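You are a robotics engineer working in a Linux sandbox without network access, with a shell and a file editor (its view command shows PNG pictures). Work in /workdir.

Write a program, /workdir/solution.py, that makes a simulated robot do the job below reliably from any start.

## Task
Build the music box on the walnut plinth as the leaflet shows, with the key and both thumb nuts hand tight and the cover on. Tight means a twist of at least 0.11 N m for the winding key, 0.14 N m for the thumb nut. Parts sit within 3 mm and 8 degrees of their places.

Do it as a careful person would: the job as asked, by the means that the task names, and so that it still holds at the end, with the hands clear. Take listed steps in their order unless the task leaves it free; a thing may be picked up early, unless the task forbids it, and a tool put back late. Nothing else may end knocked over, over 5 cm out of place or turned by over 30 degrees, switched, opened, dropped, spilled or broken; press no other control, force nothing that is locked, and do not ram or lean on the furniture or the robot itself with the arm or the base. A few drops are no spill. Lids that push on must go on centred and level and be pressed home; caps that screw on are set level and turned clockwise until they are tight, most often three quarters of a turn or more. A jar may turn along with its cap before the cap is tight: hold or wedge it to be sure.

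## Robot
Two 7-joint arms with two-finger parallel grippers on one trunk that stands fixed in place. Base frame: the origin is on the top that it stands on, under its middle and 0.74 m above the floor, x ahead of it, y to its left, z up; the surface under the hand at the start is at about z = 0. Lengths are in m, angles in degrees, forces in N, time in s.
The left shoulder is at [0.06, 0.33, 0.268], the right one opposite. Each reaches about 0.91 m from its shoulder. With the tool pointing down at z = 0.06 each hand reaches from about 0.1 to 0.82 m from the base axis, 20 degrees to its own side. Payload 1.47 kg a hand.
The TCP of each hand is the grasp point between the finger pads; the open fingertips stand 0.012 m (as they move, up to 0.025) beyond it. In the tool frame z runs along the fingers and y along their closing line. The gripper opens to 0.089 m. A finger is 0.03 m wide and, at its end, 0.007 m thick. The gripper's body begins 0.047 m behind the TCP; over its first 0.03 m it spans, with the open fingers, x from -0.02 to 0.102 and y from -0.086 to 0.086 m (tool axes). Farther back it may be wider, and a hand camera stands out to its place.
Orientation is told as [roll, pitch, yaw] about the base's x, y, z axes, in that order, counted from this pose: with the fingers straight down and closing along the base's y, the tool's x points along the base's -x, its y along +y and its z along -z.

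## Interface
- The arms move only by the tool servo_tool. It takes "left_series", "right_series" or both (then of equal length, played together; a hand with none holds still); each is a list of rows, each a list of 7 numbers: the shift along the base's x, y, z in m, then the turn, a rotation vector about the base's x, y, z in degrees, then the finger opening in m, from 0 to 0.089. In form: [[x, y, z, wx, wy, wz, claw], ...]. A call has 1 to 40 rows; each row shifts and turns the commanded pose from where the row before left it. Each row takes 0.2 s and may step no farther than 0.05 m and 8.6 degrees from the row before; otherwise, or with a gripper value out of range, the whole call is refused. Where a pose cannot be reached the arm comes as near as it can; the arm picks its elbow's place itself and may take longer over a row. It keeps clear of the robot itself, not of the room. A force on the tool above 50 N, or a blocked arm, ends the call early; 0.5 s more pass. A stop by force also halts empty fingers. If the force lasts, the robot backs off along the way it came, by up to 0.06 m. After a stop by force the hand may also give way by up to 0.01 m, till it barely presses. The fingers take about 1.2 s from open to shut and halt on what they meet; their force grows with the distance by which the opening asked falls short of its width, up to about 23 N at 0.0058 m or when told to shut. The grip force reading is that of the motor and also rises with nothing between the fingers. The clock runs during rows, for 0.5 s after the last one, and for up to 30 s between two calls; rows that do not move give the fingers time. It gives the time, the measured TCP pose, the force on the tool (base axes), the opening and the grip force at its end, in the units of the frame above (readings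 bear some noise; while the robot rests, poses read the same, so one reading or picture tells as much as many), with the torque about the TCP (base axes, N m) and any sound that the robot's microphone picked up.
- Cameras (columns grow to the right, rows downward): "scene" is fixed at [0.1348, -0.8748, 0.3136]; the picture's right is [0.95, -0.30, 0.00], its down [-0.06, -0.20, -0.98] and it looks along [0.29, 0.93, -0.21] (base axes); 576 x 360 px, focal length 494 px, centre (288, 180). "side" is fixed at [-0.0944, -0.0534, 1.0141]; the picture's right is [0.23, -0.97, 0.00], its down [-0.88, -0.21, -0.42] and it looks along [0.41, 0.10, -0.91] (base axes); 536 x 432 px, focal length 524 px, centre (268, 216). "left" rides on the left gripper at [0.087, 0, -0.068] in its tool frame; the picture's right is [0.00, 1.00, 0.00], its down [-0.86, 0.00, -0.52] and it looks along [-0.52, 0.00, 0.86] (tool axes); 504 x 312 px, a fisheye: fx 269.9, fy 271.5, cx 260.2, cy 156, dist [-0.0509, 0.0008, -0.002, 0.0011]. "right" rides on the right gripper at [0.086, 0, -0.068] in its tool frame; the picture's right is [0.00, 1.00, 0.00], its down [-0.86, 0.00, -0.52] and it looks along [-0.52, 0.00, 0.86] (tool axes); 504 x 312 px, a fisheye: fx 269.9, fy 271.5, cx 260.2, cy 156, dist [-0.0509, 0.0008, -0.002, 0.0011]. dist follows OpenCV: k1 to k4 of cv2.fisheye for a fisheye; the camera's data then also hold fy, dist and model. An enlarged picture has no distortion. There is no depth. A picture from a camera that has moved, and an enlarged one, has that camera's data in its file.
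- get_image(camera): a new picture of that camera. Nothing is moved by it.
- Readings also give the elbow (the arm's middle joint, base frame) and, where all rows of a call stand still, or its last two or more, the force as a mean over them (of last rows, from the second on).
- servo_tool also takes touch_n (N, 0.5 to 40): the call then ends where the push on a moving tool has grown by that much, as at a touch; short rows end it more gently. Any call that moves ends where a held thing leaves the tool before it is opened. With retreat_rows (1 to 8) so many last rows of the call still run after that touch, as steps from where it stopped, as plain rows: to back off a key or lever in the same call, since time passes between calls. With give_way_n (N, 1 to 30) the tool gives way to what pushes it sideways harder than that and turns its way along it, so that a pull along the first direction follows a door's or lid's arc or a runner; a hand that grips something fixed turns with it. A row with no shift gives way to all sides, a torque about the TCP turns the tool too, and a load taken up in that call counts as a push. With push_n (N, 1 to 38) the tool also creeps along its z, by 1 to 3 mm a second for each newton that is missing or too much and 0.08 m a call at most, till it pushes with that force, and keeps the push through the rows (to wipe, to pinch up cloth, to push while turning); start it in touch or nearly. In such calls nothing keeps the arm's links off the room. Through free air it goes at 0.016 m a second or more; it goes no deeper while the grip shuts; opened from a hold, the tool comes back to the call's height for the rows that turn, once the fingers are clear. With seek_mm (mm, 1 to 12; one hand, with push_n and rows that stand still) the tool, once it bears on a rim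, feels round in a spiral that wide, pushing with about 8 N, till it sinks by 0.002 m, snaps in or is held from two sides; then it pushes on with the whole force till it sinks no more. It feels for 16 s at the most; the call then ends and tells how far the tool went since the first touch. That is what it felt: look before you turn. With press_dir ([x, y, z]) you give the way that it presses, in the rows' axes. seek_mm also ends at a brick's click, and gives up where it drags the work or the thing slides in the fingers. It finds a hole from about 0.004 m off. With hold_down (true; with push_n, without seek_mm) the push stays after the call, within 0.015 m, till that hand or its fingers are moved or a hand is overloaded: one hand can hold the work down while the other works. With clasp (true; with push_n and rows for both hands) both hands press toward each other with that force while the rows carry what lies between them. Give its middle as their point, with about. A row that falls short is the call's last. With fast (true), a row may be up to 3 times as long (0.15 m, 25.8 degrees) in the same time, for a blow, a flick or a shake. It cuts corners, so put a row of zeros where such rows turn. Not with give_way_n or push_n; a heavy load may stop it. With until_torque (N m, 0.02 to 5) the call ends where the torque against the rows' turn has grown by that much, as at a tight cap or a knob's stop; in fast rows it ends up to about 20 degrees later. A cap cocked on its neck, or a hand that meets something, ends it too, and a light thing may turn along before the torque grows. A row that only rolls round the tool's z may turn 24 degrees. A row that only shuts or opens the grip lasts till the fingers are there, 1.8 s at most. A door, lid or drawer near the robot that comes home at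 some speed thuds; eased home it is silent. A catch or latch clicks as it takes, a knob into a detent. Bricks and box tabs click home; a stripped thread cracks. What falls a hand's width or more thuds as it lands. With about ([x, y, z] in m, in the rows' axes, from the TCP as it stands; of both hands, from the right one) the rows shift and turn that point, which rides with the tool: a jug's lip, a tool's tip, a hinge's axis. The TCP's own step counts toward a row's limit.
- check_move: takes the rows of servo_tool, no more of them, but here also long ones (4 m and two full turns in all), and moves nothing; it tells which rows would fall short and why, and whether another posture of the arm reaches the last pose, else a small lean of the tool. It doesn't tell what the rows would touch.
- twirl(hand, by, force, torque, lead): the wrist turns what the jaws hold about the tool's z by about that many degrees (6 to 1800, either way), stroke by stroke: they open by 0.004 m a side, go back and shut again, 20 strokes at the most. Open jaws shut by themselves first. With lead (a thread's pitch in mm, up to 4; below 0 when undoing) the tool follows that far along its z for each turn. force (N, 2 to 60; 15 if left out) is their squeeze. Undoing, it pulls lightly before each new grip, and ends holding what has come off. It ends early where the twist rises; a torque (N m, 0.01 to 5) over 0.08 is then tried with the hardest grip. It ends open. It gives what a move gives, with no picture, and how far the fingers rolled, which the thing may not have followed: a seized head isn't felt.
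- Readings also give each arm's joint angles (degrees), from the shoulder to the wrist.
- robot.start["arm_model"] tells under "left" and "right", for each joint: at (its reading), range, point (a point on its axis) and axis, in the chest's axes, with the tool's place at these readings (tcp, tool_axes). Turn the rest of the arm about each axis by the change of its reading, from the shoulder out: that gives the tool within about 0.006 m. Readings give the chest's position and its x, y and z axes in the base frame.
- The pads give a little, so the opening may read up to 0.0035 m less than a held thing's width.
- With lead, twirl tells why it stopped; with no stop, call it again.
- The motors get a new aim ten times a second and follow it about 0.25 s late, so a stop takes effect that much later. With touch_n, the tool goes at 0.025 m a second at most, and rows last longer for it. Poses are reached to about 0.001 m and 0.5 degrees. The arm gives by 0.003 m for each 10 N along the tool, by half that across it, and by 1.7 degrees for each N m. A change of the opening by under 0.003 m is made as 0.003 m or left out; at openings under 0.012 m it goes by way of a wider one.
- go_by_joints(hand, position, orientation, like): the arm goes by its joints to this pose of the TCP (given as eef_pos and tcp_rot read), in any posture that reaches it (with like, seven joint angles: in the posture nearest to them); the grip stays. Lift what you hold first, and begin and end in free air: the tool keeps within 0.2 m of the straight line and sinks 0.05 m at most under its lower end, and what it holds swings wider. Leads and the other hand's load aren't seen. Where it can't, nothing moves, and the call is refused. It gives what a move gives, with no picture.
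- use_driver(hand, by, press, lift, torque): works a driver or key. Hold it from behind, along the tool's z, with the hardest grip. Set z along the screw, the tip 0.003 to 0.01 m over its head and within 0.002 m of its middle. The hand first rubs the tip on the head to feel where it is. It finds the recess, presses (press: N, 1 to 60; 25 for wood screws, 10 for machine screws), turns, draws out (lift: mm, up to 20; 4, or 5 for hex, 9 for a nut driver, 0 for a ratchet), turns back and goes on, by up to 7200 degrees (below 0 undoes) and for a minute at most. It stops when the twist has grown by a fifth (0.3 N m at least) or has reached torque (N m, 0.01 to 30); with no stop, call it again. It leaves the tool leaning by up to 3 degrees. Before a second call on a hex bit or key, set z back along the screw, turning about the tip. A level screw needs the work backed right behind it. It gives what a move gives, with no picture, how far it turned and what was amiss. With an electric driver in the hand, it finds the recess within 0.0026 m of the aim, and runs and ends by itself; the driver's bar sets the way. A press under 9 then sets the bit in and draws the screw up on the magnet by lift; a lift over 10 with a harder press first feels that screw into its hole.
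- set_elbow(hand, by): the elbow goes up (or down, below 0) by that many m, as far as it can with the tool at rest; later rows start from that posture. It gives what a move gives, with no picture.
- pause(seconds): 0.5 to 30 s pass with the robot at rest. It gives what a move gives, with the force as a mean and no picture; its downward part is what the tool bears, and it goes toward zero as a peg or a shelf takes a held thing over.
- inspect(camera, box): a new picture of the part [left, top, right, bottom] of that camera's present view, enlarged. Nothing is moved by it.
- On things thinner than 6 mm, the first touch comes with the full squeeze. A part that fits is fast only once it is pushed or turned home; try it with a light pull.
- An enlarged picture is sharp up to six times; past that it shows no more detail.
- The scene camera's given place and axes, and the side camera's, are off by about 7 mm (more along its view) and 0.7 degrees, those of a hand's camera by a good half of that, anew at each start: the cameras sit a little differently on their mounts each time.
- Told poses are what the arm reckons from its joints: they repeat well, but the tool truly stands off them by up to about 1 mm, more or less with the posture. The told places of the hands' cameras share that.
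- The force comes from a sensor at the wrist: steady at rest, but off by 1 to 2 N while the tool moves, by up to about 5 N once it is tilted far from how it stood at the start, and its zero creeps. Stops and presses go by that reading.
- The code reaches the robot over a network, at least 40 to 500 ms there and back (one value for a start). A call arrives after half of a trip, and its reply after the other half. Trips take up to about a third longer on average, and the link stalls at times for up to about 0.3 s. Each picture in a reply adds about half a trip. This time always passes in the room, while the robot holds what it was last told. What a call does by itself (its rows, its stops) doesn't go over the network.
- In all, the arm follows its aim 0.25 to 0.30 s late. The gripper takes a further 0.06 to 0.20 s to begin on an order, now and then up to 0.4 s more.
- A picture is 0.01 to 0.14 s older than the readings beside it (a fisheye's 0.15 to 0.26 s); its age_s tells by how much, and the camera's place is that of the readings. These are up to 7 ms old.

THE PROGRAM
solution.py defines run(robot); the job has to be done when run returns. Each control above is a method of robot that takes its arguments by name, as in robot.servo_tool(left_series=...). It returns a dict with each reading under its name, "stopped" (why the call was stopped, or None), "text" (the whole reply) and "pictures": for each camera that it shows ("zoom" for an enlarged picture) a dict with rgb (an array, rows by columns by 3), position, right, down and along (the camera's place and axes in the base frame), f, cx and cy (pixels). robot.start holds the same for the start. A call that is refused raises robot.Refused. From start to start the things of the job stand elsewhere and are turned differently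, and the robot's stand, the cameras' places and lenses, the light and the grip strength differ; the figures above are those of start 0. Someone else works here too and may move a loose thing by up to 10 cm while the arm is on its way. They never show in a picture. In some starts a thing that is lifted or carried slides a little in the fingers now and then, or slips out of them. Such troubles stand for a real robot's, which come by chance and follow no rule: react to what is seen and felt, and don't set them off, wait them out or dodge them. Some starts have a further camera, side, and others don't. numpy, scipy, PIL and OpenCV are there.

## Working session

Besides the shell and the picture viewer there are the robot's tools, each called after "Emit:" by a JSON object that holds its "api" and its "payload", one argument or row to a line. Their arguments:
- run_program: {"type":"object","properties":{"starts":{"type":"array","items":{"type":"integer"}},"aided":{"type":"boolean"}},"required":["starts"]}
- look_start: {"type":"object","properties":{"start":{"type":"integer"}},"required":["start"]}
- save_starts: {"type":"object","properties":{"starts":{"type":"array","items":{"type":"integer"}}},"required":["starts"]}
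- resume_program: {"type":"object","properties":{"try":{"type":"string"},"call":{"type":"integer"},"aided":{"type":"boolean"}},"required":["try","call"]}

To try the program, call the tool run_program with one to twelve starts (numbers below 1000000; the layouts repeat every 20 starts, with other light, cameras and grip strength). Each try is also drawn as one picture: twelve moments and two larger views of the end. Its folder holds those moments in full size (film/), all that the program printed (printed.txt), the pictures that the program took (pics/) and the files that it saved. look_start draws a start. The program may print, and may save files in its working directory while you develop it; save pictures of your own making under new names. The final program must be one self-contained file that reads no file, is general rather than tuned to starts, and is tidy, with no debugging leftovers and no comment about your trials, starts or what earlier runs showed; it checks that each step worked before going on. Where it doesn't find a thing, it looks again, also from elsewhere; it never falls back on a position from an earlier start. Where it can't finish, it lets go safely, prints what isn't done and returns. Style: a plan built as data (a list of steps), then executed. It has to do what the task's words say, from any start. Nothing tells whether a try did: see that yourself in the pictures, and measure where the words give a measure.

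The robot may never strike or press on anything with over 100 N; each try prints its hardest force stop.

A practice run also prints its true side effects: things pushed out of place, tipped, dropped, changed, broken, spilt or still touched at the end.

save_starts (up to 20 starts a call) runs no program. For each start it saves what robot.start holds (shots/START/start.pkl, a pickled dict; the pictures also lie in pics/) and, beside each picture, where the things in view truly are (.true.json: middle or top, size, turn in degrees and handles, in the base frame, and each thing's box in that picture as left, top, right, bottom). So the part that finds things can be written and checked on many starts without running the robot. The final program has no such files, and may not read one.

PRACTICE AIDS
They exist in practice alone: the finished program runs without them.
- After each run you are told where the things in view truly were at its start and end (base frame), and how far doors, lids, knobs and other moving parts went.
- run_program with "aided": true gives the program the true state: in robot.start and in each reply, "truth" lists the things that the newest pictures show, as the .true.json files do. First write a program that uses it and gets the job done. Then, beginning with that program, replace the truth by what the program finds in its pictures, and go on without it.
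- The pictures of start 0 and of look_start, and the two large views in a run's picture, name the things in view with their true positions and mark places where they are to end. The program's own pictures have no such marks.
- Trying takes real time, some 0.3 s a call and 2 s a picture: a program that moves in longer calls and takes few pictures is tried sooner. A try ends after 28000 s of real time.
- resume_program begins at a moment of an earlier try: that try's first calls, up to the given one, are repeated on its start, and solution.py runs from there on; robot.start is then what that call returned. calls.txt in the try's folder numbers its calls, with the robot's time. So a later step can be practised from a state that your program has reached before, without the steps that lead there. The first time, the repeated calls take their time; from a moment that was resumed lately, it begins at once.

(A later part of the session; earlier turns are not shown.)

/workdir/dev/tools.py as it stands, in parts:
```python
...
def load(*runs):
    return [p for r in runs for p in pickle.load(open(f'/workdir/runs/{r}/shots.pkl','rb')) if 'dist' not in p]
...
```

```bash
cd /workdir; cat src/g_hand.py
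```

```text
# ---------------------------------------------------------------------------
# The bench and the two hands
# ---------------------------------------------------------------------------

WIDE_OPEN = 0.089


class Thing:
    def __init__(self, name, kind):
        self.name, self.kind, self.shape = name, kind, kind.shape
        self.pose, self.mounted = None, False

    @property
    def middle(self):
        return apply(self.pose, self.shape.middle)


class Bench:
    """The robot, its latest readings and what is known of the things on the table."""

    def __init__(self, robot, kinds):
        self.robot, self.readings = robot, robot.start
        self.things = {name: Thing(name, kind) for name, kind in kinds.items()}
        self.hands = [Hand(self, 'left', 1), Hand(self, 'right', -1)]
        left = self.hands[0]
        outermost = (left.chain.balls(left.joints[None])[0, :, 1] + left.chain.ball_radius).max()
        self.level, self.walls = 0.0, [-0.75, max(0.5, outermost + 0.015)]

    def call(self, control, **arguments):
        reply = getattr(self.robot, control)(**arguments)
        if 'left_eef_pos' in reply:
            self.readings = reply
        return reply

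    def standing(self, *but):
        """Shape and pose of each thing whose place is known and that no hand holds."""
        but += tuple(hand.held for hand in self.hands)
        return [(t.shape, t.pose) for t in self.things.values() if t.pose is not None and t not in but]


class Hand:
    def __init__(self, bench, name, side):
        self.bench, self.name, self.side = bench, name, side
        start = bench.readings
        self.chain = Chain(start['arm_model'][name], pose(np.array(start['chest axes']).T, start['chest position']), side)
        self.lens = lens = start['pictures'][name]
        axes = Rotation.from_matrix(np.column_stack([lens[k] for k in ('right', 'down', 'along')])).as_matrix()
        self.camera = inverse(self.pose) @ pose(axes, lens['position'])
        self.opening, self.held, self.hold = WIDE_OPEN, None, None

    def reading(self, what):
        return np.array(self.bench.readings[f'{self.name}_{what}'], float)

    @property
    def pose(self):
        axes = Rotation.from_euler('xyz', self.reading('tcp_rot'), degrees=True).as_matrix()
        return pose(axes @ DOWN[:3, :3], self.reading('eef_pos'))

    @property
    def joints(self):
        return self.reading('joint angles')

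    @property
    def wound(self):
        """The angle of the last joint, counted clockwise as seen from behind the tool."""
        return self.joints[6] * np.sign(self.chain.axes[6] @ self.chain.tool[:3, 2])

    @property
    def width(self):
        return float(self.reading('grip_width'))

    @property
    def shape(self):
        return gripper_shape(round(self.width / MM))

    @property
    def other(self):
        return next(hand for hand in self.bench.hands if hand is not self)

    # Moves by rows

    def play(self, rows, **options):
        """Plays rows of shift and turn; tells why they were stopped, if they were."""
        rows = [[*map(float, row), self.opening] for row in rows]
        for first in range(0, len(rows), 40):
            reply = self.bench.call('servo_tool', **{f'{self.name}_series': rows[first:first + 40]}, **options)
            if reply['stopped']:
                return reply['stopped']
        return None

    def glide(self, target, pace=0.02, point=(0, 0, 0), **options):
        """Takes a point of the tool straight to its target, by at most pace (m) a row. The arm aims in whole mm."""
        swing = turn_between(self.pose, target)
        swing *= np.linalg.norm(swing) > 0.5
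        turned = turn(swing, self.pose[:3, 3]) @ self.pose
        move = np.round((apply(target, point) - apply(turned, point)) / MM * 0.999) * MM
        count = int(np.ceil(max(np.linalg.norm(move) / pace, np.linalg.norm(swing) / 5)))
        rest = [np.zeros(6)] if np.linalg.norm(move) > 3 * MM else []
        return self.play([np.concatenate([move, swing]) / count] * count + rest, **options) if count else None

    def settle(self, target, point=(0, 0, 0)):
        """Corrects the pose as finely as the arm can."""
        for _ in range(2):
            if np.abs(offset(self.pose, target, point) / (MM, MM, MM, 0.012, 0.012, 0.012)).max() > 0.6:
                self.glide(target, point=point)

    def roll(self, degrees, step=15, **options):
        """Turns the downward tool clockwise as seen from above."""
        count = int(np.ceil(abs(degrees) / step))
        return self.play([(0, 0, 0, 0, 0, -degrees / count)] * count, **options) if count else None

    def open_to(self, opening):
        self.opening = float(np.clip(opening, 0, WIDE_OPEN))
        self.play([np.zeros(6)])

    def pause(self, seconds=0.5):
        self.bench.call('pause', seconds=seconds)

    # Moves by joints

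    def room(self, Q, whole=True, alone=False):
        """For each posture, how far the arm stays from all else. The gripper counts only if whole, the other arm unless alone."""
        chain, bench = self.chain, self.bench
        balls, radius, link = chain.balls(Q), chain.ball_radius, chain.ball_link
        foot, foot_radius = balls[0, link == 0], radius[link == 0]
        balls, radius, link = balls[:, link > 0], radius[link > 0], link[link > 0]
        x, y, z = balls.transpose(2, 0, 1)
        others = self.other.chain.balls(self.other.joints[None])[0]
        waived = np.outer(link == 6, self.other.chain.ball_link == 6) * (not whole) + alone
        far = [bench.walls[1] - y, y - bench.walls[0], np.hypot(x + 0.2 * z - 0.01, y) - 0.055,
               (np.linalg.norm(balls[:, :, None] - others, axis=-1) - self.other.chain.ball_radius + waived).min(2),
               (np.linalg.norm(balls[:, :, None] - foot, axis=-1) - foot_radius).min(2) + (link < 5)]
        near = [z - bench.level] + [shape.hull.distance(apply(inverse(T), balls.reshape(-1, 3))).reshape(z.shape)
                                    for shape, T in bench.standing()]
        room = (np.minimum(np.min(far, 0), np.min(near, 0) + (link == 6) * (not whole)) - radius).min(1)
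        if self.held and whole:
            load = apply(self.hold, self.held.shape.frame[::1 + len(self.held.shape.frame) // 60])
            points = np.array([apply(T, load) for T in chain.tools(Q)])
            room = np.minimum(room, points[..., 2].min(1) - bench.level)
            for shape, T in bench.standing():
                room = np.minimum(room, shape.hull.distance(apply(inverse(T), points.reshape(-1, 3))).reshape(len(Q), -1).min(1))
        return room

    def postures(self, target, alone=False):
        """The postures that reach a pose and leave room, and their costs, the best first."""
        Q = self.chain.postures(target)
        if not len(Q):
            return Q, np.zeros(0)
        room, slack = self.room(Q, False, alone), self.chain.slack(Q)
        cost = (60 * np.maximum(0, 0.06 - room) + (np.maximum(0, 18 - slack) ** 2).sum(1) / 100
                + (np.abs(Q[:, 2]) + np.abs(Q[:, 4])) / 120 + np.maximum(0, 20 - np.abs(Q[:, 5])) / 10)
        order = [k for k in np.argsort(cost) if room[k] > 0.004 and slack[k].min() > 4]
        return Q[order], cost[order]

    def raised(self, T, height):
        """This pose, lifted if need be until the gripper and its load are that high."""
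        points = self.shape.corners
        if self.held:
            points = np.vstack([points, apply(self.hold, self.held.shape.corners)])
        return shift(Z * max(0, height - apply(T, points)[:, 2].min())) @ T

    def travel(self, target, least=0.0):
        """Rises, crosses over by the joints and arrives at or straight above the target, at least so far above."""
        postures = self.postures(target)[0][:8]
        for height in (0.045, 0.075, 0.1, 0.13, 0.18, 0.25):
            begin, end = self.raised(self.pose, height), self.raised(shift(Z * least) @ target, height)
            (first,), reached = self.chain.solve(begin, [self.joints])
            if not reached[0] or not len(postures):
                continue
            for last, good in zip(*self.chain.solve(end, postures)):
                room = self.room(np.linspace(first, last, 4 + int(np.abs(last - first).max() / 5)))
                if not good or room.min() < min(0.012, max(0.002, min(room[0], room[-1]) - 0.001)):
                    continue
                if np.linalg.norm(begin[:3, 3] - self.pose[:3, 3]) > MM:
                    self.expect_free(self.glide(begin))
                if self.jump(end, last):
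                    return
        raise NoWay(f'the {self.name} arm finds no free way')

    def jump(self, target, like):
        angles = Rotation.from_matrix(target[:3, :3] @ DOWN[:3, :3]).as_euler('xyz', degrees=True)
        try:
            reply = self.bench.call('go_by_joints', hand=self.name, position=target[:3, 3].tolist(),
                                    orientation=angles.tolist(), like=like.tolist())
        except self.bench.robot.Refused:
            return False
        self.expect_free(reply['stopped'])
        return True

    def expect_free(self, stopped):
        if stopped:
            raise Trouble(f'the {self.name} arm was stopped: {stopped}')

    def go(self, target):
        self.travel(target)
        if np.linalg.norm(target[:3, 3] - self.pose[:3, 3]) > 2 * MM:
            self.expect_free(self.glide(target))

    # Pictures

    def look(self, point, radius):
        """An enlarged picture of what lies within a radius of a point."""
        self.pause()
        lens, (rows, columns) = self.lens, self.lens['rgb'].shape[:2]
        sight = apply(inverse(self.pose @ self.camera), point)
        angles = np.arctan2((np.hypot(*sight[:2]), radius * 2 ** 0.5), (sight[2], np.linalg.norm(sight)))
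        reach, corner = lens['f'] * angles * (1 + lens['dist'][0] * angles ** 2)
        half = np.clip(corner / 2 ** 0.5, columns / 12, rows / 2)
        middle = np.clip((lens['cx'], lens['cy']) + reach * unit(sight[:2]), half, (columns - half, rows - half))
        reply = self.bench.call('inspect', camera=self.name, box=[*map(float, middle - half), *map(float, middle + half)])
        return View(reply['pictures']['zoom'], self.pose @ self.camera, [(hand.shape, hand.pose) for hand in self.bench.hands])
```

```bash
cd /workdir; cat src/i_work.py
```

```text
# ---------------------------------------------------------------------------
# Picking and placing
# ---------------------------------------------------------------------------

@dataclass
class Grasp:
    """The tool's pose in a part's frame, how wide the fingers are shut on it and open round it (m), and the pads' pose."""
    tool: np.ndarray
    width: float
    opening: float
    pads: np.ndarray

    def turned(self, twin):
        return Grasp(twin @ self.tool, self.width, self.opening, twin @ self.pads)

    def squeezed(self, hold):
        """A part's pose in the tool once the pads have squared and centred it."""
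        pads = hold @ self.pads
        return shift(Y * -pads[1, 3]) @ align(pads[:3, 1], Y, pads[:3, 3]) @ hold


@functools.lru_cache(None)
def clears_itself(kind, width, tool):
    return gap(gripper_shape(round(width) + 2), np.reshape(tool, (4, 4)), kind.shape, np.eye(4), 2 * MM) > 0.3 * MM


def grasps(kind, poses, straight=False):
    """(cost, grasp) that come from above at each of the poses and keep the fingertips off what the part rests on."""
    leans, asides = ((0,), (0,)) if straight else (np.arange(-180, 180, 7.5), (0, 4, -4, 8, -8, 11, -11))
    ups = np.array([T[2, :3] for T in poses])
    for grip, flip, lean in itertools.product(kind.grips, (1, -1), leans):
        across, at = flip * np.array(grip.across, float), np.multiply(grip.at, MM)
        along = np.sin(np.radians(lean)) * np.cross(across, -Z) - np.cos(np.radians(lean)) * Z
        tilts = np.degrees(np.arccos(np.clip(-ups @ along, -1, 1)))
        if tilts.max() > 48 or np.abs(ups @ across).max() > 0.45:
            continue
        axes = np.column_stack([np.cross(across, along), across, along])
        for aside in asides:
            corners = np.array([(s * 14.5 - aside, t * grip.width / 2, 0) for s in (1, -1) for t in (1, -1)]) * MM @ axes.T + at
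            heights = (corners @ ups.T).min(0) - (kind.shape.corners @ ups.T).min(0)
            depth = min(grip.depth * MM, ((heights - 0.7 * MM) / (-ups @ along)).min())
            if depth >= 1.5 * MM:
                tool = pose(axes, at) @ shift((-aside * MM, 0, depth - fingertip(grip.width) * MM))
                askew = abs((lean + 45) % 90 - 45)
                cost = tilts.sum() / 30 + askew / 20 + (tilts.max() / 30) ** 2 + abs(aside) / 4 + 3 * (1 - depth / (grip.depth * MM))
                yield cost, Grasp(tool, grip.width * MM, (grip.width + 10) * MM, pose(axes, at))


def gripper_cost(hand, thing, at, grasp):
    """The cost of the gripper's coming down on a part at a pose, and of its closing there, among the other things."""
    if not clears_itself(thing.kind, grasp.width / MM, tuple(grasp.tool.round(4).flat)):
        return np.inf
    T, others = at @ grasp.tool, hand.bench.standing(thing)
    stages = [(grasp.width, 0)] + [(grasp.opening, rise) for rise in (0, 0.012, 0.025, 0.045)]
    room = 0.01
    for opening, rise in stages:
        shape, P = gripper_shape(round(opening / MM)), shift(Z * rise) @ T
        if apply(P, shape.corners)[:, 2].min() < hand.bench.level - 2.5 * MM:
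            return np.inf
        for other, Q in others:
            if np.linalg.norm(apply(Q, other.middle) - T[:3, 3]) < other.radius + 0.2:
                room = min(room, gap(shape, P, other, Q, room))
        if room < -0.7 * MM:
            return np.inf
    costs = hand.postures(T, alone=True)[1]
    return costs[0] + 0.5 * max(0, 3 - room / MM) if len(costs) else np.inf


@dataclass
class Hold:
    """A hand with its grasp on a part at a pose."""
    hand: Hand
    grasp: Grasp
    at: np.ndarray

    @property
    def tool(self):
        return self.at @ self.grasp.tool


def best_hold(hand, thing, grasp, poses):
    """The cost and the hold at the best of these poses."""
    for cost, at in cheapest([(0, at) for at in poses], lambda at: gripper_cost(hand, thing, at, grasp), slack=0.5):
        return cost, Hold(hand, grasp, at)
    return np.inf, None


def plan_carry(hand, thing, goals, straight):
    """The cost and the holds at both ends of the best way to carry a part to one of its goals in one hand."""
    placings = {}

    def placing(grasp):
        key = grasp.tool.round(5).tobytes()
        if key not in placings:
            placings[key] = best_hold(hand, thing, grasp, goals)
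        return placings[key]

    def cost_of(hold):
        cost = gripper_cost(hand, thing, hold.at, hold.grasp)
        return cost if cost == np.inf else cost + placing(hold.grasp)[0]

    options = [(cost, Hold(hand, grasp, start)) for start in present_poses(thing)
               for cost, grasp in grasps(thing.kind, (start, goals[0]), straight)]
    for cost, hold in cheapest(options, cost_of, slack=0.5):
        return cost, [hold, placing(hold.grasp)[1]]
    return np.inf, None


def meeting_cost(shape, giver, taker, camera):
    """The cost of two grasps on one part at once, and of what the giver hides from the taker's camera."""
    if angle(giver.tool[:3, 2], taker.tool[:3, 2]) < 70:
        return np.inf
    room = min(gap(gripper_shape(round(a / MM)), giver.tool, gripper_shape(round(b / MM)), taker.tool @ shift(Z * -back), 4 * MM)
               for a, b, back in ((giver.width, taker.opening, 0), (giver.width, taker.opening, 0.02), (giver.opening, taker.width, 0)))
    eye, back = (taker.tool @ shift(Z * -0.015) @ camera)[:3, 3], inverse(giver.tool)
    hidden = gripper_shape(round(giver.width / MM)).opaque.hides(apply(back, shape.points[shape.visible(eye)]), apply(back, eye))
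    return 4 - room / MM + 10 * hidden.mean() ** 2 if room > MM else np.inf


def meeting_place(hand, thing, giver, taker):
    """The cost and the part's pose where it is best handed over, each hand coming from its own side."""
    a, b = giver.tool[:3, 2], taker.tool[:3, 2]
    between = unit(a - b)
    down = unit(a + b + 0.01 * giver.tool[:3, 0])
    axes = pose(np.column_stack([np.cross(between, down) * hand.side, -between * hand.side, -down]))
    options = [(height * 10 + abs(yaw) / 40, shift((x, 0, height)) @ turn(Z * yaw) @ inverse(axes))
               for x in (0.3, 0.38) for height in (0.12, 0.16, 0.22) for yaw in (0, 25, -25)]
    best = cheapest(options, lambda T: gripper_cost(hand, thing, T, giver) + gripper_cost(hand.other, thing, T, taker), slack=0.5)
    return best[0] if best else (np.inf, None)


def plan_handover(hand, thing, goals, straight):
    """The cost and the holds of the best way to take a part in one hand and mount it with the other."""
    firsts = [(cost, Hold(hand, grasp, start)) for start in present_poses(thing) for cost, grasp in grasps(thing.kind, [start])]
    firsts = cheapest(firsts, lambda hold: gripper_cost(hand, thing, hold.at, hold.grasp), 24)
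    lasts = cheapest(list(grasps(thing.kind, goals[:1], straight)), lambda grasp: best_hold(hand.other, thing, grasp, goals)[0], 6)
    options = [(a + b, (first, last.turned(twin), twin))
               for a, first in firsts for b, last in lasts for twin in thing.kind.twins[::max(1, thing.kind.folds // 8)]]
    plans = [(np.inf, None)]
    for cost, (first, last, twin) in cheapest(options, lambda o: meeting_cost(thing.shape, o[0].grasp, o[1], hand.other.camera), 4, 1):
        more, place = meeting_place(hand, thing, first.grasp, last)
        final = best_hold(hand.other, thing, last, [goal @ inverse(twin) for goal in goals])[1]
        plans.append((cost + more, [first, Hold(hand, first.grasp, place), Hold(hand.other, last, place), final]))
    return min(plans, key=lambda plan: plan[0])


def present_poses(thing):
    """The poses that a thing may be said to have; one of a round thing's has its y axis level."""
    kind, up = thing.kind, thing.pose[2, :3]
    if kind.folds != ROUND:
        return [thing.pose]
    spin = np.degrees(np.arctan2(-up[1], up @ np.cross(kind.axis, Y)))
    return [thing.pose @ turn(kind.axis * spin) @ twin for twin in kind.twins]


def spare_poses(hand, thing):
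    """Poses of a thing, lying as it does now, on a bare stretch of the table."""
    spots = np.array([(x, y * hand.side, hand.bench.level) for x in np.arange(0.18, 0.44, 0.01) for y in np.arange(-0.1, 0.36, 0.01)])
    clear = [shape.hull.distance(apply(inverse(T), spots + 0.005 * Z)) for shape, T in hand.bench.standing(thing)]
    clear.append(np.linalg.norm((spots - hand.chain.shoulder)[:, :2], axis=1) - 0.16)
    spot = spots[np.argmax(np.minimum(np.min(clear, 0), 0.09) - 0.1 * np.linalg.norm(spots - thing.middle, axis=1))]
    rest = min(thing.kind.rests, key=lambda rest: abs(rest[2, 2] - thing.pose[2, 2]))
    return [shift(spot) @ T @ rest for T in turns(Z, 12)]


def lower(hand, target, touch=4.0, pace=1.0 * MM):
    """Goes slowly to a pose; tells whether it touched something on the way."""
    return bool(hand.glide(target, pace, touch_n=touch))


def close_on(hand, thing, grasp, back, prior):
    """Comes up to a part against the direction 'back', correcting by what the camera sees, and shuts the fingers."""
    for distance in (0.025, 0.004):
        if lower(hand, shift(back * distance) @ thing.pose @ grasp.tool, 6, 5 * MM):
            raise Trouble(f'the fingers met something on the way to the {thing.name}')
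        if not track(hand, thing, hand.look(thing.middle, thing.shape.radius + 0.008), prior):
            raise Trouble(f'the {thing.name} is not where it was')
    target = thing.pose @ grasp.tool
    hand.settle(shift(back * 0.004) @ target)
    if not lower(hand, target):
        hand.settle(target)
    hand.open_to(0)
    if not -4.5 * MM < hand.width - grasp.width < 2.5 * MM:
        raise Trouble(f'the fingers did not close on the {thing.name}')
    hand.held, hand.hold = thing, grasp.squeezed(inverse(hand.pose) @ thing.pose)


def look_at_load(hand):
    thing = hand.held
    if not check_hold(hand, hand.look(apply(hand.pose @ hand.hold, thing.shape.middle), thing.shape.radius + 0.008)):
        raise Trouble(f'the {thing.name} is not seen in the fingers')


def pick(hold, thing):
    hand, thing.pose = hold.hand, hold.at
    hand.open_to(hold.grasp.opening)
    hand.travel(hold.tool, 0.04)
    close_on(hand, thing, hold.grasp, Z, stiffness((0.6, 0.6, 0.3), 0.6))
    hand.glide(shift(Z * 0.02) @ hand.pose, 4 * MM)
    look_at_load(hand)


def hand_over(giver, taker):
    thing = giver.hand.held
    giver.hand.go(giver.at @ inverse(giver.hand.hold))
    look_at_load(giver.hand)
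    thing.pose = giver.hand.pose @ giver.hand.hold
    taker.hand.open_to(taker.grasp.opening)
    taker.hand.go(thing.pose @ taker.grasp.tool @ shift(Z * -0.09))
    close_on(taker.hand, thing, taker.grasp, -taker.tool[:3, 2], stiffness(1, 0.6))
    giver.hand.open_to(giver.grasp.opening)
    giver.hand.held = None
    giver.hand.glide(giver.hand.pose @ shift(Z * -0.09), 0.01)
    park(giver.hand)
    look_at_load(taker.hand)


def line_up(hand, host, seat, rise):
    """Holds the part straight above its seat, correcting by what the camera sees of both."""
    thing = hand.held
    hand.expect_free(hand.glide(shift(Z * rise) @ host.pose @ seat @ inverse(hand.hold), 4 * MM, touch_n=6))
    held_at = apply(hand.pose @ hand.hold, thing.shape.middle)
    near, wide = hand.look(held_at, thing.shape.radius + 0.008), hand.look(host.middle, 0.09)
    if not check_hold(hand, near):
        raise Trouble(f'the {thing.name} is not seen in the fingers')
    if not track(hand, host, wide, stiffness((1, 1, 0.2), (0.1, 0.1, 1))):
        raise Trouble(f'the {host.name} is not where it was')


def put(hand, host, seat, entry, stop):
    """Lowers the held part from where it first meets the others (entry) to where it stops, both above its seat."""
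    for attempt in range(3):
        for rise in (0.012, 0.004)[attempt > 0:]:
            line_up(hand, host, seat, entry + rise)
        target = host.pose @ seat @ inverse(hand.hold)
        hand.settle(shift(Z * (entry + 0.002)) @ target, hand.hold[:3, 3])
        for touch in (4, 4, 6, 9):
            touched = lower(hand, shift(Z * (target[2, 3] + stop - 0.003 - hand.pose[2, 3])) @ hand.pose, touch, 0.6 * MM)
            if not touched or hand.pose[2, 3] - target[2, 3] < stop + 1.5 * MM:
                return
            force = hand.reading('force') * (1, 1, 0)
            hand.glide(shift(np.round(force / max(1.0, np.abs(force).max())) * MM) @ hand.pose)
        hand.glide(shift(Z * (target[2, 3] + entry + 0.004 - hand.pose[2, 3])) @ hand.pose, 2 * MM)
    raise Trouble(f'the {hand.held.name} does not go home')


def screw(hand, host, seat, opening, twist):
    """Turns the held part clockwise, half a turn at a stroke, until it resists with this twist (N m)."""
    for stroke in range(24):
        height = hand.pose[2, 3]
        unloaded = hand.reading('wrist_torque')[2]
        if hand.roll(np.clip(100 - hand.wound, 30, 190), push_n=3, until_torque=0.12):
            for _ in range(8):
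                hand.roll(6)
                hand.pause()
                log('twist', hand.reading('wrist_torque')[2] - unloaded)
                if abs(hand.reading('wrist_torque')[2] - unloaded) > twist:
                    return
        upright = align(hand.pose[:3, 2], -Z, hand.pose[:3, 3]) @ hand.pose
        upright[2, 3] = height - 0.4 * MM
        hand.open_to(opening)
        hand.glide(upright)
        hand.roll(-180, 20)
        hand.open_to(0)
    raise Trouble(f'the {hand.held.name} does not get tight')


def set_down(hand, goal):
    """Lowers the held part to a pose on the table."""
    hand.travel(goal @ inverse(hand.hold), 0.02)
    look_at_load(hand)
    hand.expect_free(hand.glide(shift(Z * 0.004) @ goal @ inverse(hand.hold), 4 * MM, touch_n=6))
    lower(hand, shift(Z * -0.002) @ goal @ inverse(hand.hold), 2.5, 0.5 * MM)


def let_go(hand, opening):
    thing = hand.held
    thing.pose = hand.pose @ hand.hold
    hand.open_to(opening)
    hand.held = None
    hand.glide(shift(Z * 0.05) @ hand.pose, 8 * MM)


def park(hand):
    hand.travel(shift((0.3, 0.36 * hand.side, 0.55)) @ turn(Z * -20 * hand.side) @ DOWN)


KINDS = {'plinth': PLINTH, 'bedplate': BEDPLATE, 'spring barrel': BARREL, 'winding key': KEY, 'cylinder': CYLINDER,
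         'governor': GOVERNOR, 'comb': COMB, 'first thumb nut': NUT, 'second thumb nut': NUT, 'cover': COVER,
         'movement board': MOVEMENT_BOARD, 'cover board': COVER_BOARD, 'leaflet': LEAFLET}
```

```bash
cd /workdir; cat dev/dbg.py dev/e5.py dev/sv.py dev/offline.py dev/d1.py dev/see.sh build.sh dev/r1.py
```

```text
# ======== development only ========
import time, pickle, os, sys
from PIL import Image
np.set_printoptions(precision=2,suppress=True,linewidth=200)
def show(T): return f"{np.round(T[:3,3]/MM,2)} {np.round(Rotation.from_matrix(T[:3,:3]).as_euler('xyz',degrees=True),2)}"
NAMES={id(k.shape):n.split()[-1] for n,k in KINDS.items()}
NAMES[id(OPEN_FINGERS)]='fingers'
class DBG: n=0; t0=time.time(); bench=None; calls=0; views=[]
def log(*a):
    with open('log.txt','a') as f: _log(f,*a)
def _log(f,*a): print('[%4d %6.1f %5.0f]'%(DBG.calls,DBG.bench.readings['time_s'] if DBG.bench else 0,time.time()-DBG.t0),*a,file=f)
def overlay(v,items):
    im=v.rgb.copy()
    for sh,T in items:
        i=sh.visible(apply(inverse(T),v.eye)); P=apply(T,sh.points[i]); P=P[v.unblocked(P)][::2]; uv=v.project(P)[0]
        for x,y in np.round(uv[v.inside(uv,1)]).astype(int): im[y,x]=(0,255,255); im[y,x+1]=(0,255,255)
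    return im
_call=Bench.call
def call(self,control,**k):
    DBG.bench=self; DBG.calls+=1
    try: r=_call(self,control,**k)
    except self.robot.Refused as e: log('REFUSED',control,e); raise
    if control in('servo_tool','go_by_joints','twirl'):
        h=k.get('hand') or ('left' if 'left_series' in k else 'right'); H=[x for x in self.hands if x.name==h][0]
        extra={a:b for a,b in k.items() if a in('touch_n','push_n','until_torque','seek_mm','by','torque','lead')}
        rows=k.get(h+'_series'); d=np.round(np.sum(rows,0)[:6]*[1e3,1e3,1e3,1,1,1],2) if rows else ''
        log(control[:5],h[0],len(rows) if rows else '',d,extra or '','->',np.round(np.array(r[h+'_eef_pos'])*1e3,1),r[h+'_tcp_rot'],'F',r[h+'_force'],'Tz',r[h+'_wrist_torque'][2],'w %.1f'%(r[h+'_grip_width']*1e3),'q',np.round(r[h+'_joint angles']).astype(int),'room %.0f'%(1e3*H.room(H.joints[None],False)[0]),(r['stopped'] or '')[:70],*[l for l in r['text'].split('\n') if not l.startswith(("stopped","left joints","right joints","left_",'right_','chest','time_s','truth'))])
    return r
Bench.call=call
_fit=fit
def fit(shape,T,views,*a,**k):
    R=_fit(shape,T,views,*a,**k)
    if getattr(DBG,'quiet',False): return R
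    others=k.get('others',a[2] if len(a)>2 else ())
    DBG.n+=1; n=NAMES[id(shape)]; o=offset(T,R,shape.middle)
    log(f'FIT {DBG.n} {n}',show(R),'moved',o[:3]/MM,np.degrees(o[3:]),'score %.2f'%edge_score(shape,R,views,others=others))
    Image.fromarray(np.hstack([overlay(v,[(shape,R)]) for v in views])).save(f'fit{DBG.n:03d}_{n}.jpg',quality=90)
    return R
TRUE={'plinth':'walnut plinth','cylinder':'pinned cylinder','governor':'fan governor','comb':'steel comb','cover':'clear cover','leaflet':'music box leaflet','first thumb nut':'thumb nut','second thumb nut':'thumb nut'}
def from_truth(bench,truth):
    truth=list(truth)
    for n,t in bench.things.items():
        m=[x for x in truth if x['name']==TRUE.get(n,n)]
        if not m: log('no truth for',n); continue
        x=m[0]; truth.remove(x); mid=t.shape.middle*(1,1,1)
        if n=='plinth': mid=np.array([0,0,.03])
        tilt=x['tilt'] if n=='winding key' else 0
        t.pose=shift(np.array(x['centre'])+[0,0,0.0007])@turn(Z*x['yaw'])@turn(X*tilt)@shift(-mid)
SEATS={'bedplate':('plinth',(0,0,24),36),'spring barrel':('bedplate',(-54,8,6),24),'winding key':('bedplate',(-54,8,22),8),
'cylinder':('bedplate',(11,12,21.5),11.5),'governor':('bedplate',(66,8,6),8),'comb':('plinth',(11,-21,34.8),25.2),
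'first thumb nut':('plinth',(-14,-21,44.8),15.2),'second thumb nut':('plinth',(36,-21,44.8),15.2),'cover':('plinth',(0,0,18),6)}
def save(bench,tag):
    pickle.dump({'poses':{n:(t.pose,t.mounted) for n,t in bench.things.items()},'hands':[(h.camera,h.opening,h.held and h.held.name,h.hold) for h in bench.hands],'level':bench.level,'start':{k:v for k,v in DBG.start.items()}},open(f'state_{tag}.pkl','wb'))
    log('SAVED',tag)
def restore(robot,path):
    S=pickle.load(open(path,'rb')); now=robot.start; robot.start=S['start']; DBG.start=S['start']
    bench=Bench(robot,KINDS); bench.readings=now; DBG.bench=bench; bench.level=S['level']; bench.walls=(-0.75,0.58)
    for n,(p,m) in S['poses'].items(): bench.things[n].pose,bench.things[n].mounted=p,m
    for h,(m,o,held,hold) in zip(bench.hands,S['hands']): h.camera,h.opening,h.held,h.hold=m,o,held and bench.things[held],hold
    return bench
def refresh(bench,*names):
    tr=bench.robot.get_image(camera='scene').get('truth',[])+bench.readings.get('truth',[])
    for n in names:
        t=bench.things[n]; m=[x for x in tr if x['name']==TRUE.get(n,n)]
        if not m: log('no truth',n); continue
        x=min(m,key=lambda x:np.linalg.norm(np.array(x['centre'])-t.middle)); mid=t.shape.middle
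        t.pose=shift(np.array(x['centre'])+[0,0,0.0007])@turn(Z*x['yaw'])@turn(X*(x['tilt'] if n=='winding key' else 0))@shift(-mid)
def simple(bench,H,name,tight=0):
    T=bench.things; t=T[name]; host,seat,entry=SEATS[name]; host=T[host]; seat=shift(np.array(seat)*MM); entry*=MM
    log('study',study(H,t))
    seats=[seat@w for w in (turns(Z,24) if tight else t.kind.twins)]
    cost,(first,last)=plan_carry(H,t,[host.pose@s for s in seats],bool(tight)); g=first.grasp
    log('plan',cost,show(g.tool),show(last.at))
    pick(first,t); log('hold',show(H.hold),'planned',show(inverse(g.tool)))
    save(bench,'picked_'+name.split()[0])
    seat=inverse(host.pose)@last.at
    H.travel(shift(Z*(entry+(0.04 if name=='cover' else 0)))@last.at@inverse(H.hold),0.02)
    if tight:
        H.roll(-90-H.wound,20); seat=min(seats,key=lambda s:np.linalg.norm(turn_between(host.pose@s,H.pose@H.hold)))
    put(H,host,seat,entry,(0.007 if 'nut' in name else 0.003) if tight else 0); log('put',show(inverse(host.pose)@H.pose@H.hold))
    save(bench,'put_'+name.split()[0])
    if 'nut' in name:
        for k in range(5):
            r=bench.call('twirl',hand=H.name,by=1440,force=15,torque=0.25,lead=1.0); tr(bench,'nut','plinth')
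            if 'rose' in r['text']: log({k:v for k,v in r.items() if k not in('text','truth','pictures') and 'left_' not in k and 'right_' not in k}); break
        H.open_to(0)
        for k in range(3): H.roll(-4,2); H.pause(); tr(bench,'nut')
        r=bench.call('twirl',hand=H.name,by=90,force=15,torque=0.25,lead=1.0); tr(bench,'nut','plinth')
    elif tight: screw(H,host,seat,g.opening,tight)
    if name=='cover': lower(H,shift(-0.005*Z)@H.pose,12,0.5*MM)
    let_go(H,g.opening); t.mounted=True
    v=H.look(t.middle,t.shape.radius+0.01)
    t.pose=fit(t.shape,t.pose,[v],(2,1,.7),stiffness(1,1),bench.standing(t))
    log('rel',show(inverse(host.pose)@t.pose)); t.pose=host.pose@seat
    save(bench,'done_'+name.split()[0])
def snap(H,point,radius,name):
    v=H.look(point,radius); Image.fromarray(v.rgb).save(f'snap_{name}.jpg',quality=90); return v
def tr(bench,*names):
    for x in bench.robot.get_image(camera='scene').get('truth',[]):
        if any(n in x['name'] for n in names): log('TRUTH',x['name'],x['centre'],x['yaw'],x['tilt'])
import pickle, sys, json, time, glob, os
for f in sorted(glob.glob('/workdir/src/*.py')): exec(open(f).read())
sys.path.insert(0,'/workdir')
from PIL import Image
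np.set_printoptions(precision=2,suppress=True,linewidth=190)
def show(T): return f"{np.round(T[:3,3]/MM,1)} {np.round(Rotation.from_matrix(T[:3,:3]).as_euler('xyz',degrees=True),1)}"
def raw(s):
    d=pickle.load(open(sorted(glob.glob(f'/workdir/runs/*_start{s}/survey.pkl'))[-1],'rb'))
    for v in d['views']: v['rgb']=cv2.imdecode(v['png'],1)
    return d
def overlay(v,items,im=None,col=(0,255,255)):
    im=v.rgb.copy() if im is None else im
    for sh,T in items:
        i=sh.visible(apply(inverse(T),v.eye)); P=apply(T,sh.points[i]); P=P[v.unblocked(P)][::2]; uv=v.project(P)[0]
        for x,y in np.round(uv[v.inside(uv,1)]).astype(int): im[y,x]=col
    return im
def sheet(ims,cols,path='/workdir/pics/t.png',scale=1):
    h=max(i.shape[0] for i in ims); w=max(i.shape[1] for i in ims); rows=-(-len(ims)//cols); S=np.zeros((rows*h,cols*w,3),np.uint8)
    for k,i in enumerate(ims): S[k//cols*h:k//cols*h+i.shape[0],k%cols*w:k%cols*w+i.shape[1]]=i if i.ndim==3 else i[...,None]
    Image.fromarray(cv2.resize(S,None,fx=scale,fy=scale,interpolation=cv2.INTER_AREA)).save(path)
CAMERA = pose(turn(Y * -31.1)[:3, :3] @ np.array([[0, -1, 0], [1, 0, 0], [0, 0, 1]]), (0.0865, 0, -0.068))
STARTS=sorted({int(f.split('start')[1].split('/')[0]) for f in glob.glob('/workdir/runs/015*/survey.pkl')})
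def survey(s):
    d=raw(s); cams={}
    for v in d['views']:
        if v['tag']=='cal' and v['f']<400 and v['hand'] not in cams:
            w=View(v,v['told']); seen=fit(OPEN_FINGERS,v['tool'],[w],(10,7,5,3,2,1,.7,.5),stiffness(6,1)); cams[v['hand']]=inverse(seen)@w.camera
    V=[View(v,v['tool']@cams[v['hand']],[(gripper_shape(round(v['width']/MM)),v['tool'])]) for v in d['views'] if v['tag'] in('survey','first')]
    return V,d['truth']
TRUE={'plinth':'walnut plinth','cylinder':'pinned cylinder','governor':'fan governor','comb':'steel comb','cover':'clear cover','leaflet':'music box leaflet','first thumb nut':'thumb nut','second thumb nut':'thumb nut'}
import pickle,sys,json,glob
exec(open('/workdir/solution.py').read())
class FakeRobot:
    class Refused(Exception): pass
    def __init__(s,n): s.start=pickle.load(open(f'/workdir/shots/{n}/start.pkl','rb'))
def truth(s):
    out={}
    for f in glob.glob(f'/workdir/shots/{s}/pics/*.true.json'):
        for t in json.load(open(f))['things']: out[t['name'],tuple(t['centre'])]=t
    return list(out.values())
exec(open('/workdir/dev/sv.py').read())
for s in map(int,sys.argv[1:]):
    V,tr=survey(s); t0=time.time(); C=Chart(V,(0,-0.58),(0.66,0.48)); print('start',s,'chart %.1f'%(time.time()-t0))
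    x=[x for x in tr if 'leaflet' in x['name']][0]; others=[(LEAFLET.shape,shift([*x['centre'][:2],0])@turn(Z*x['yaw']))]
    for n,k in KINDS.items():
        if n.startswith('second') or n=='leaflet': continue
        t0=time.time(); G=find(k,C,others); dt=time.time()-t0; good=[]; bad=[]
        for sc,T in G:
            m=apply(T,k.shape.middle); x=min([x for x in tr if x['name']==TRUE.get(n,n)],key=lambda x:np.linalg.norm(m-x['centre']))
            d=np.linalg.norm(m-x['centre']); yaw=np.degrees(np.arctan2(T[1,0],T[0,0]))
            (good if d<0.006 else bad).append('%.2f[e%.2f c%.2f](%.0f %.0f %.0f/%d)'%(sc,edge_score(k.shape,T,V,others=others),stuff_score(k.shape,T,V,others),d/MM,(yaw-x['yaw']+180)%360-180,angle(T[:3,2],Z),x['tilt']))
        print('%-8s %3.0fs'%(n[-8:],dt),*good[:1+('nut' in n)],'|',*bad[:1])
#!/bin/sh
cd /workdir; d=$(ls -d runs/${1:-}* | tail -1); echo $d; tail -n +${2:-1} $d/log.txt | sed -E 's/ q \[[^]]*\]//; s/ +/ /g; s/-?0\. /0 /g' | cut -c1-260; python3 montage.py pics/t.png 4 0.8 $(ls -tr $d/*.jpg | tail -${3:-12})
#!/bin/sh
cd /workdir; cat src/*.py "$@" > solution.py; python3 -c "import ast;ast.parse(open('solution.py').read())"
def run(robot):
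    bench=restore(robot,'/workdir/runs/026_start15/state_done_first.pkl'); L,R=bench.hands; T=bench.things
    park(R); n='second thumb nut'
    refresh(bench,n); simple(bench,L,n,0.22); tr(bench,'nut','plinth'); park(L)
    refresh(bench,'cover'); simple(bench,R,'cover'); tr(bench,'cover','plinth'); park(R)
```

View /workdir/start0/pics/000_side.png

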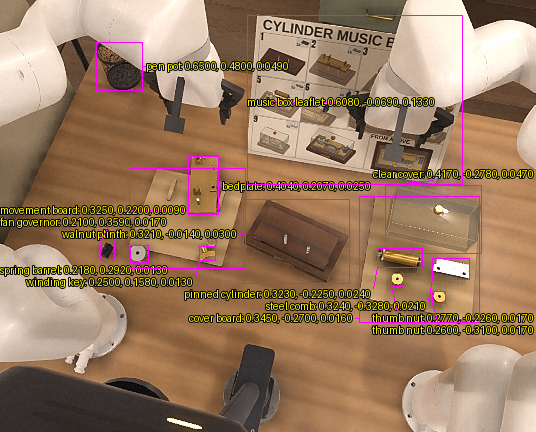

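```bash
cd /workdir; ls runs; ls shots; ls runs/027*; cat dev/e4.py | head -40; python3 - <<'E'
import json,glob
for f in sorted(glob.glob('shots/0/pics/*side*.true.json')):
    for t in json.load(open(f))['things']: print({k:t[k] for k in t if k not in('box',)})
E
```

```text
002_start0
003_start0
004_start15
005_start15
006_start15
007_start15
008_start15
009_start15
010_start15
011_start15
012_start15
013_start15
014_start15
015_start20
015_start21
015_start22
015_start23
015_start24
015_start25
015_start26
015_start27
015_start28
015_start29
016_start15
017_start15
018_start15
019_start15
020_start15
021_start15
022_start15
023_start15
024_start15
025_start15
026_start15
027_start15
0
1
10
11
12
13
14
15
16
17
18
19
2
3
4
5
6
7
8
9
calls.txt
film
film.png
fit001_nut.jpg
fit002_nut.jpg
fit003_nut.jpg
fit004_nut.jpg
fit005_nut.jpg
fit006_plinth.jpg
fit007_nut.jpg
fit008_plinth.jpg
fit009_nut.jpg
fit010_cover.jpg
fit011_cover.jpg
fit012_cover.jpg
fit013_cover.jpg
fit014_cover.jpg
log.txt
pics
printed.txt
solution.py
state_done_second.pkl
state_picked_cover.pkl
state_picked_second.pkl
state_put_second.pkl
def run(robot):
    x=XJ(robot)
    try: main(x,robot)
    finally: x.dump()
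def main(x,robot):
    sc=robot.start['pictures']['scene']; e=np.array(sc['position']); al=np.array(sc['along'])
    print(e,al,sc['f'])
    p=np.array([0.27,-0.47,0.2]); d=p-e; head=np.degrees(np.arctan2(d[1],d[0])); print(head,np.linalg.norm(d))
    def scene(name,at,half):
        c=np.array([sc['right'],sc['down'],sc['along']])@(at-e); u=sc['cx']+sc['f']*c[0]/c[2]; v=sc['cy']+sc['f']*c[1]/c[2]; w=sc['f']*half/c[2]
        r=x.call('inspect',camera='scene',box=[float(max(0,u-w)),float(max(0,v-w)),float(u+w),float(v+w)]); q=dict(r['pictures']['zoom'])
        q.update(name=name,hand='scene',tcp=x.pose('right'),width=x.last['right_grip_width']); x.shots.append(q); Image.fromarray(q['rgb']).save(name+'.png')
    for k,yaw in enumerate((head-90,head-180,head-270,head-360)):
        if not x.jump('right',pose(rv([0,0,yaw])@R0,p)): continue
        for g in ((0.089,0.034,0.0) if k%2==0 else (0.089,0.058,0.034,0.02,0.0)):
            x.setgrip('right',g); x.call('pause',seconds=0.5); print(g,x.last['right_grip_width'])
            scene(f'f{k}_{int(g*1000)}',p+[0,0,0.02],0.07)
            if g==0.089: scene(f'g{k}',p+[0,0,0.07],0.14)
    x.jump('right',pose(R0,[0.3,-0.15,0.22]))
    for h in('left','right'):
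        for g in (0.089,0.06,0.034,0.02,0.005):
            x.setgrip(h,g); x.call('pause',seconds=0.5); tp,tR=x.pose(h)
            x.shot(h,f'own_{h[0]}_{int(g*1000)}',tp+tR@[0,0,0.0],1.5)
{'name': 'walnut plinth', 'centre': [0.321, -0.014, 0.03], 'size': [0.19, 0.11, 0.06], 'yaw': -104.0, 'tilt': 0, 'foot_top_z': [0.0, 0.06]}
{'name': 'bedplate', 'centre': [0.404, 0.207, 0.025], 'size': [0.15, 0.058, 0.03], 'yaw': 14.0, 'tilt': 7, 'foot_top_z': [0.0, 0.051]}
{'name': 'spring barrel', 'centre': [0.218, 0.292, 0.013], 'size': [0.033, 0.031, 0.016], 'yaw': 134.0, 'tilt': 18, 'foot_top_z': [-0.002, 0.027]}
{'name': 'pinned cylinder', 'centre': [0.323, -0.225, 0.024], 'size': [0.088, 0.022, 0.022], 'yaw': -90.0, 'tilt': 0, 'foot_top_z': [0.013, 0.035]}
{'name': 'fan governor', 'centre': [0.21, 0.359, 0.017], 'size': [0.014, 0.026, 0.034], 'yaw': 83.0, 'tilt': 0, 'foot_top_z': [0.0, 0.034]}
{'name': 'steel comb', 'centre': [0.324, -0.328, 0.021], 'size': [0.07, 0.028, 0.01], 'yaw': -90.0, 'tilt': 0, 'foot_top_z': [0.016, 0.026]}
{'name': 'clear cover', 'centre': [0.417, -0.278, 0.047], 'size': [0.17, 0.09, 0.077], 'yaw': 89.0, 'tilt': 0, 'foot_top_z': [0.008, 0.085]}
{'name': 'winding key', 'centre': [0.25, 0.158, 0.013], 'size': [0.034, 0.012, 0.023], 'yaw': -56.0, 'tilt': 106, 'foot_top_z': [0.004, 0.022]}
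{'name': 'thumb nut', 'centre': [0.277, -0.226, 0.017], 'size': [0.022, 0.022, 0.018], 'yaw': 29.0, 'tilt': 0, 'foot_top_z': [0.008, 0.026]}
{'name': 'thumb nut', 'centre': [0.26, -0.31, 0.017], 'size': [0.022, 0.022, 0.018], 'yaw': -90.0, 'tilt': 0, 'foot_top_z': [0.008, 0.026]}
{'name': 'music box leaflet', 'centre': [0.608, -0.069, 0.133], 'size': [0.42, 0.193, 0.265], 'yaw': -88.0, 'tilt': 0, 'foot_top_z': [0.0, 0.265]}
{'name': 'movement board', 'centre': [0.325, 0.22, 0.009], 'size': [0.2, 0.19, 0.017], 'yaw': -90.0, 'tilt': 0, 'foot_top_z': [0.0, 0.017]}
{'name': 'cover board', 'centre': [0.345, -0.27, 0.016], 'size': [0.22, 0.23, 0.031], 'yaw': -90.0, 'tilt': 0, 'foot_top_z': [0.0, 0.031]}
{'name': 'pen pot', 'centre': [0.65, 0.48, 0.049], 'size': [0.08, 0.08, 0.098], 'yaw': -70.0, 'tilt': 0, 'foot_top_z': [0.0, 0.098]}
```

```bash
cd /workdir; ls runs/027_start15/pics | head -8; head -5 runs/027_start15/calls.txt | cut -c1-200; python3 - <<'E'
import json,glob
from PIL import Image
print(Image.open(sorted(glob.glob('runs/027_start15/pics/*zoom*.png'))[0]).size)
known=('walnut','bedplate','barrel','cylinder','governor','comb','cover','key','nut','leaflet','board')
for s in range(20):
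    out={}
    for f in glob.glob(f'shots/{s}/pics/*.true.json'):
        for t in json.load(open(f))['things']:
            if not any(k in t['name'] for k in known): out[t['name']]=(t['centre'],t['size'][2])
    print(s,out)
E
cat dev/e6.py dev/e7.py
```

```text
561_zoom.json
561_zoom.png
563_scene.json
563_scene.png
566_zoom.json
566_zoom.png
569_zoom.json
569_zoom.png
1 2.1 s go_by_joints
2 3.5 s pause
3 3.8 s inspect
4 6.5 s go_by_joints
5 7.8 s pause
(504, 504)
0 {'pen pot': ([0.65, 0.48, 0.049], 0.098)}
1 {}
2 {}
3 {'tape measure': ([0.55, -0.62, 0.033], 0.067), 'pen pot': ([0.55, 0.38, 0.049], 0.098)}
4 {}
5 {}
6 {'tape measure': ([0.6, -0.62, 0.033], 0.067)}
7 {'pen pot': ([0.65, 0.43, 0.049], 0.098)}
8 {}
9 {'tape measure': ([0.6, -0.57, 0.033], 0.067)}
10 {'tape measure': ([0.6, -0.62, 0.033], 0.067)}
11 {'tape measure': ([0.6, -0.62, 0.033], 0.067)}
12 {'tape measure': ([0.65, -0.47, 0.033], 0.067)}
13 {'pen pot': ([0.65, 0.58, 0.049], 0.098)}
14 {}
15 {'pen pot': ([0.65, 0.48, 0.049], 0.098)}
16 {'pen pot': ([0.6, 0.48, 0.049], 0.098)}
17 {}
18 {'pen pot': ([0.65, 0.38, 0.049], 0.098)}
19 {'tape measure': ([0.6, -0.62, 0.033], 0.067)}
def run(robot):
    bench=Bench(robot,KINDS); DBG.bench=bench; L,R=bench.hands
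    L.jump(shift((0.3,0.1,0.2))@turn(Z*-93)@DOWN,np.array([30,-10,0,140,0,50,120.]))
    for ax in (0,2,3,5):
        for s in [1]*12+[-1]*12:
            d=np.zeros(6); d[ax]=s*(0.2*MM if ax<3 else 0.1)
            r=robot.servo_tool(left_series=[[*d,0.089]])
            print(ax,s,r['left_eef_pos'],r['left_tcp_rot'],r['left_joint angles'], np.round(np.array(r['pictures']['left']['position'])*1e3,2) if 'left' in r['pictures'] else '')
    print(r['text'])
def run(robot):
    bench=Bench(robot,KINDS); DBG.bench=bench; L,R=bench.hands
    R.open_to(0.044)
    for lean in (0,15,30,42,-15,-30,-45,-58):
        T=shift((0.36,-0.5,0.06))@turn(Y*lean)@DOWN
        R.jump(T,R.postures(T)[0][0])
        low=apply(R.pose,R.shape.corners)[:,2].min()
        R.glide(shift(Z*(0.006-low))@R.pose,0.005,touch_n=3)
        R.glide(shift(Z*-0.012)@R.pose,0.0004,touch_n=1.5)
        R.pause()
        P=apply(R.pose,R.shape.corners)
        log('LEAN',lean,'lowest',P[:,2].min()/MM,R.shape.corners[P[:,2].argmin()]/MM,'F',R.reading('force'),R.reading('wrist_torque'))
        R.glide(shift(Z*0.03)@R.pose)
```

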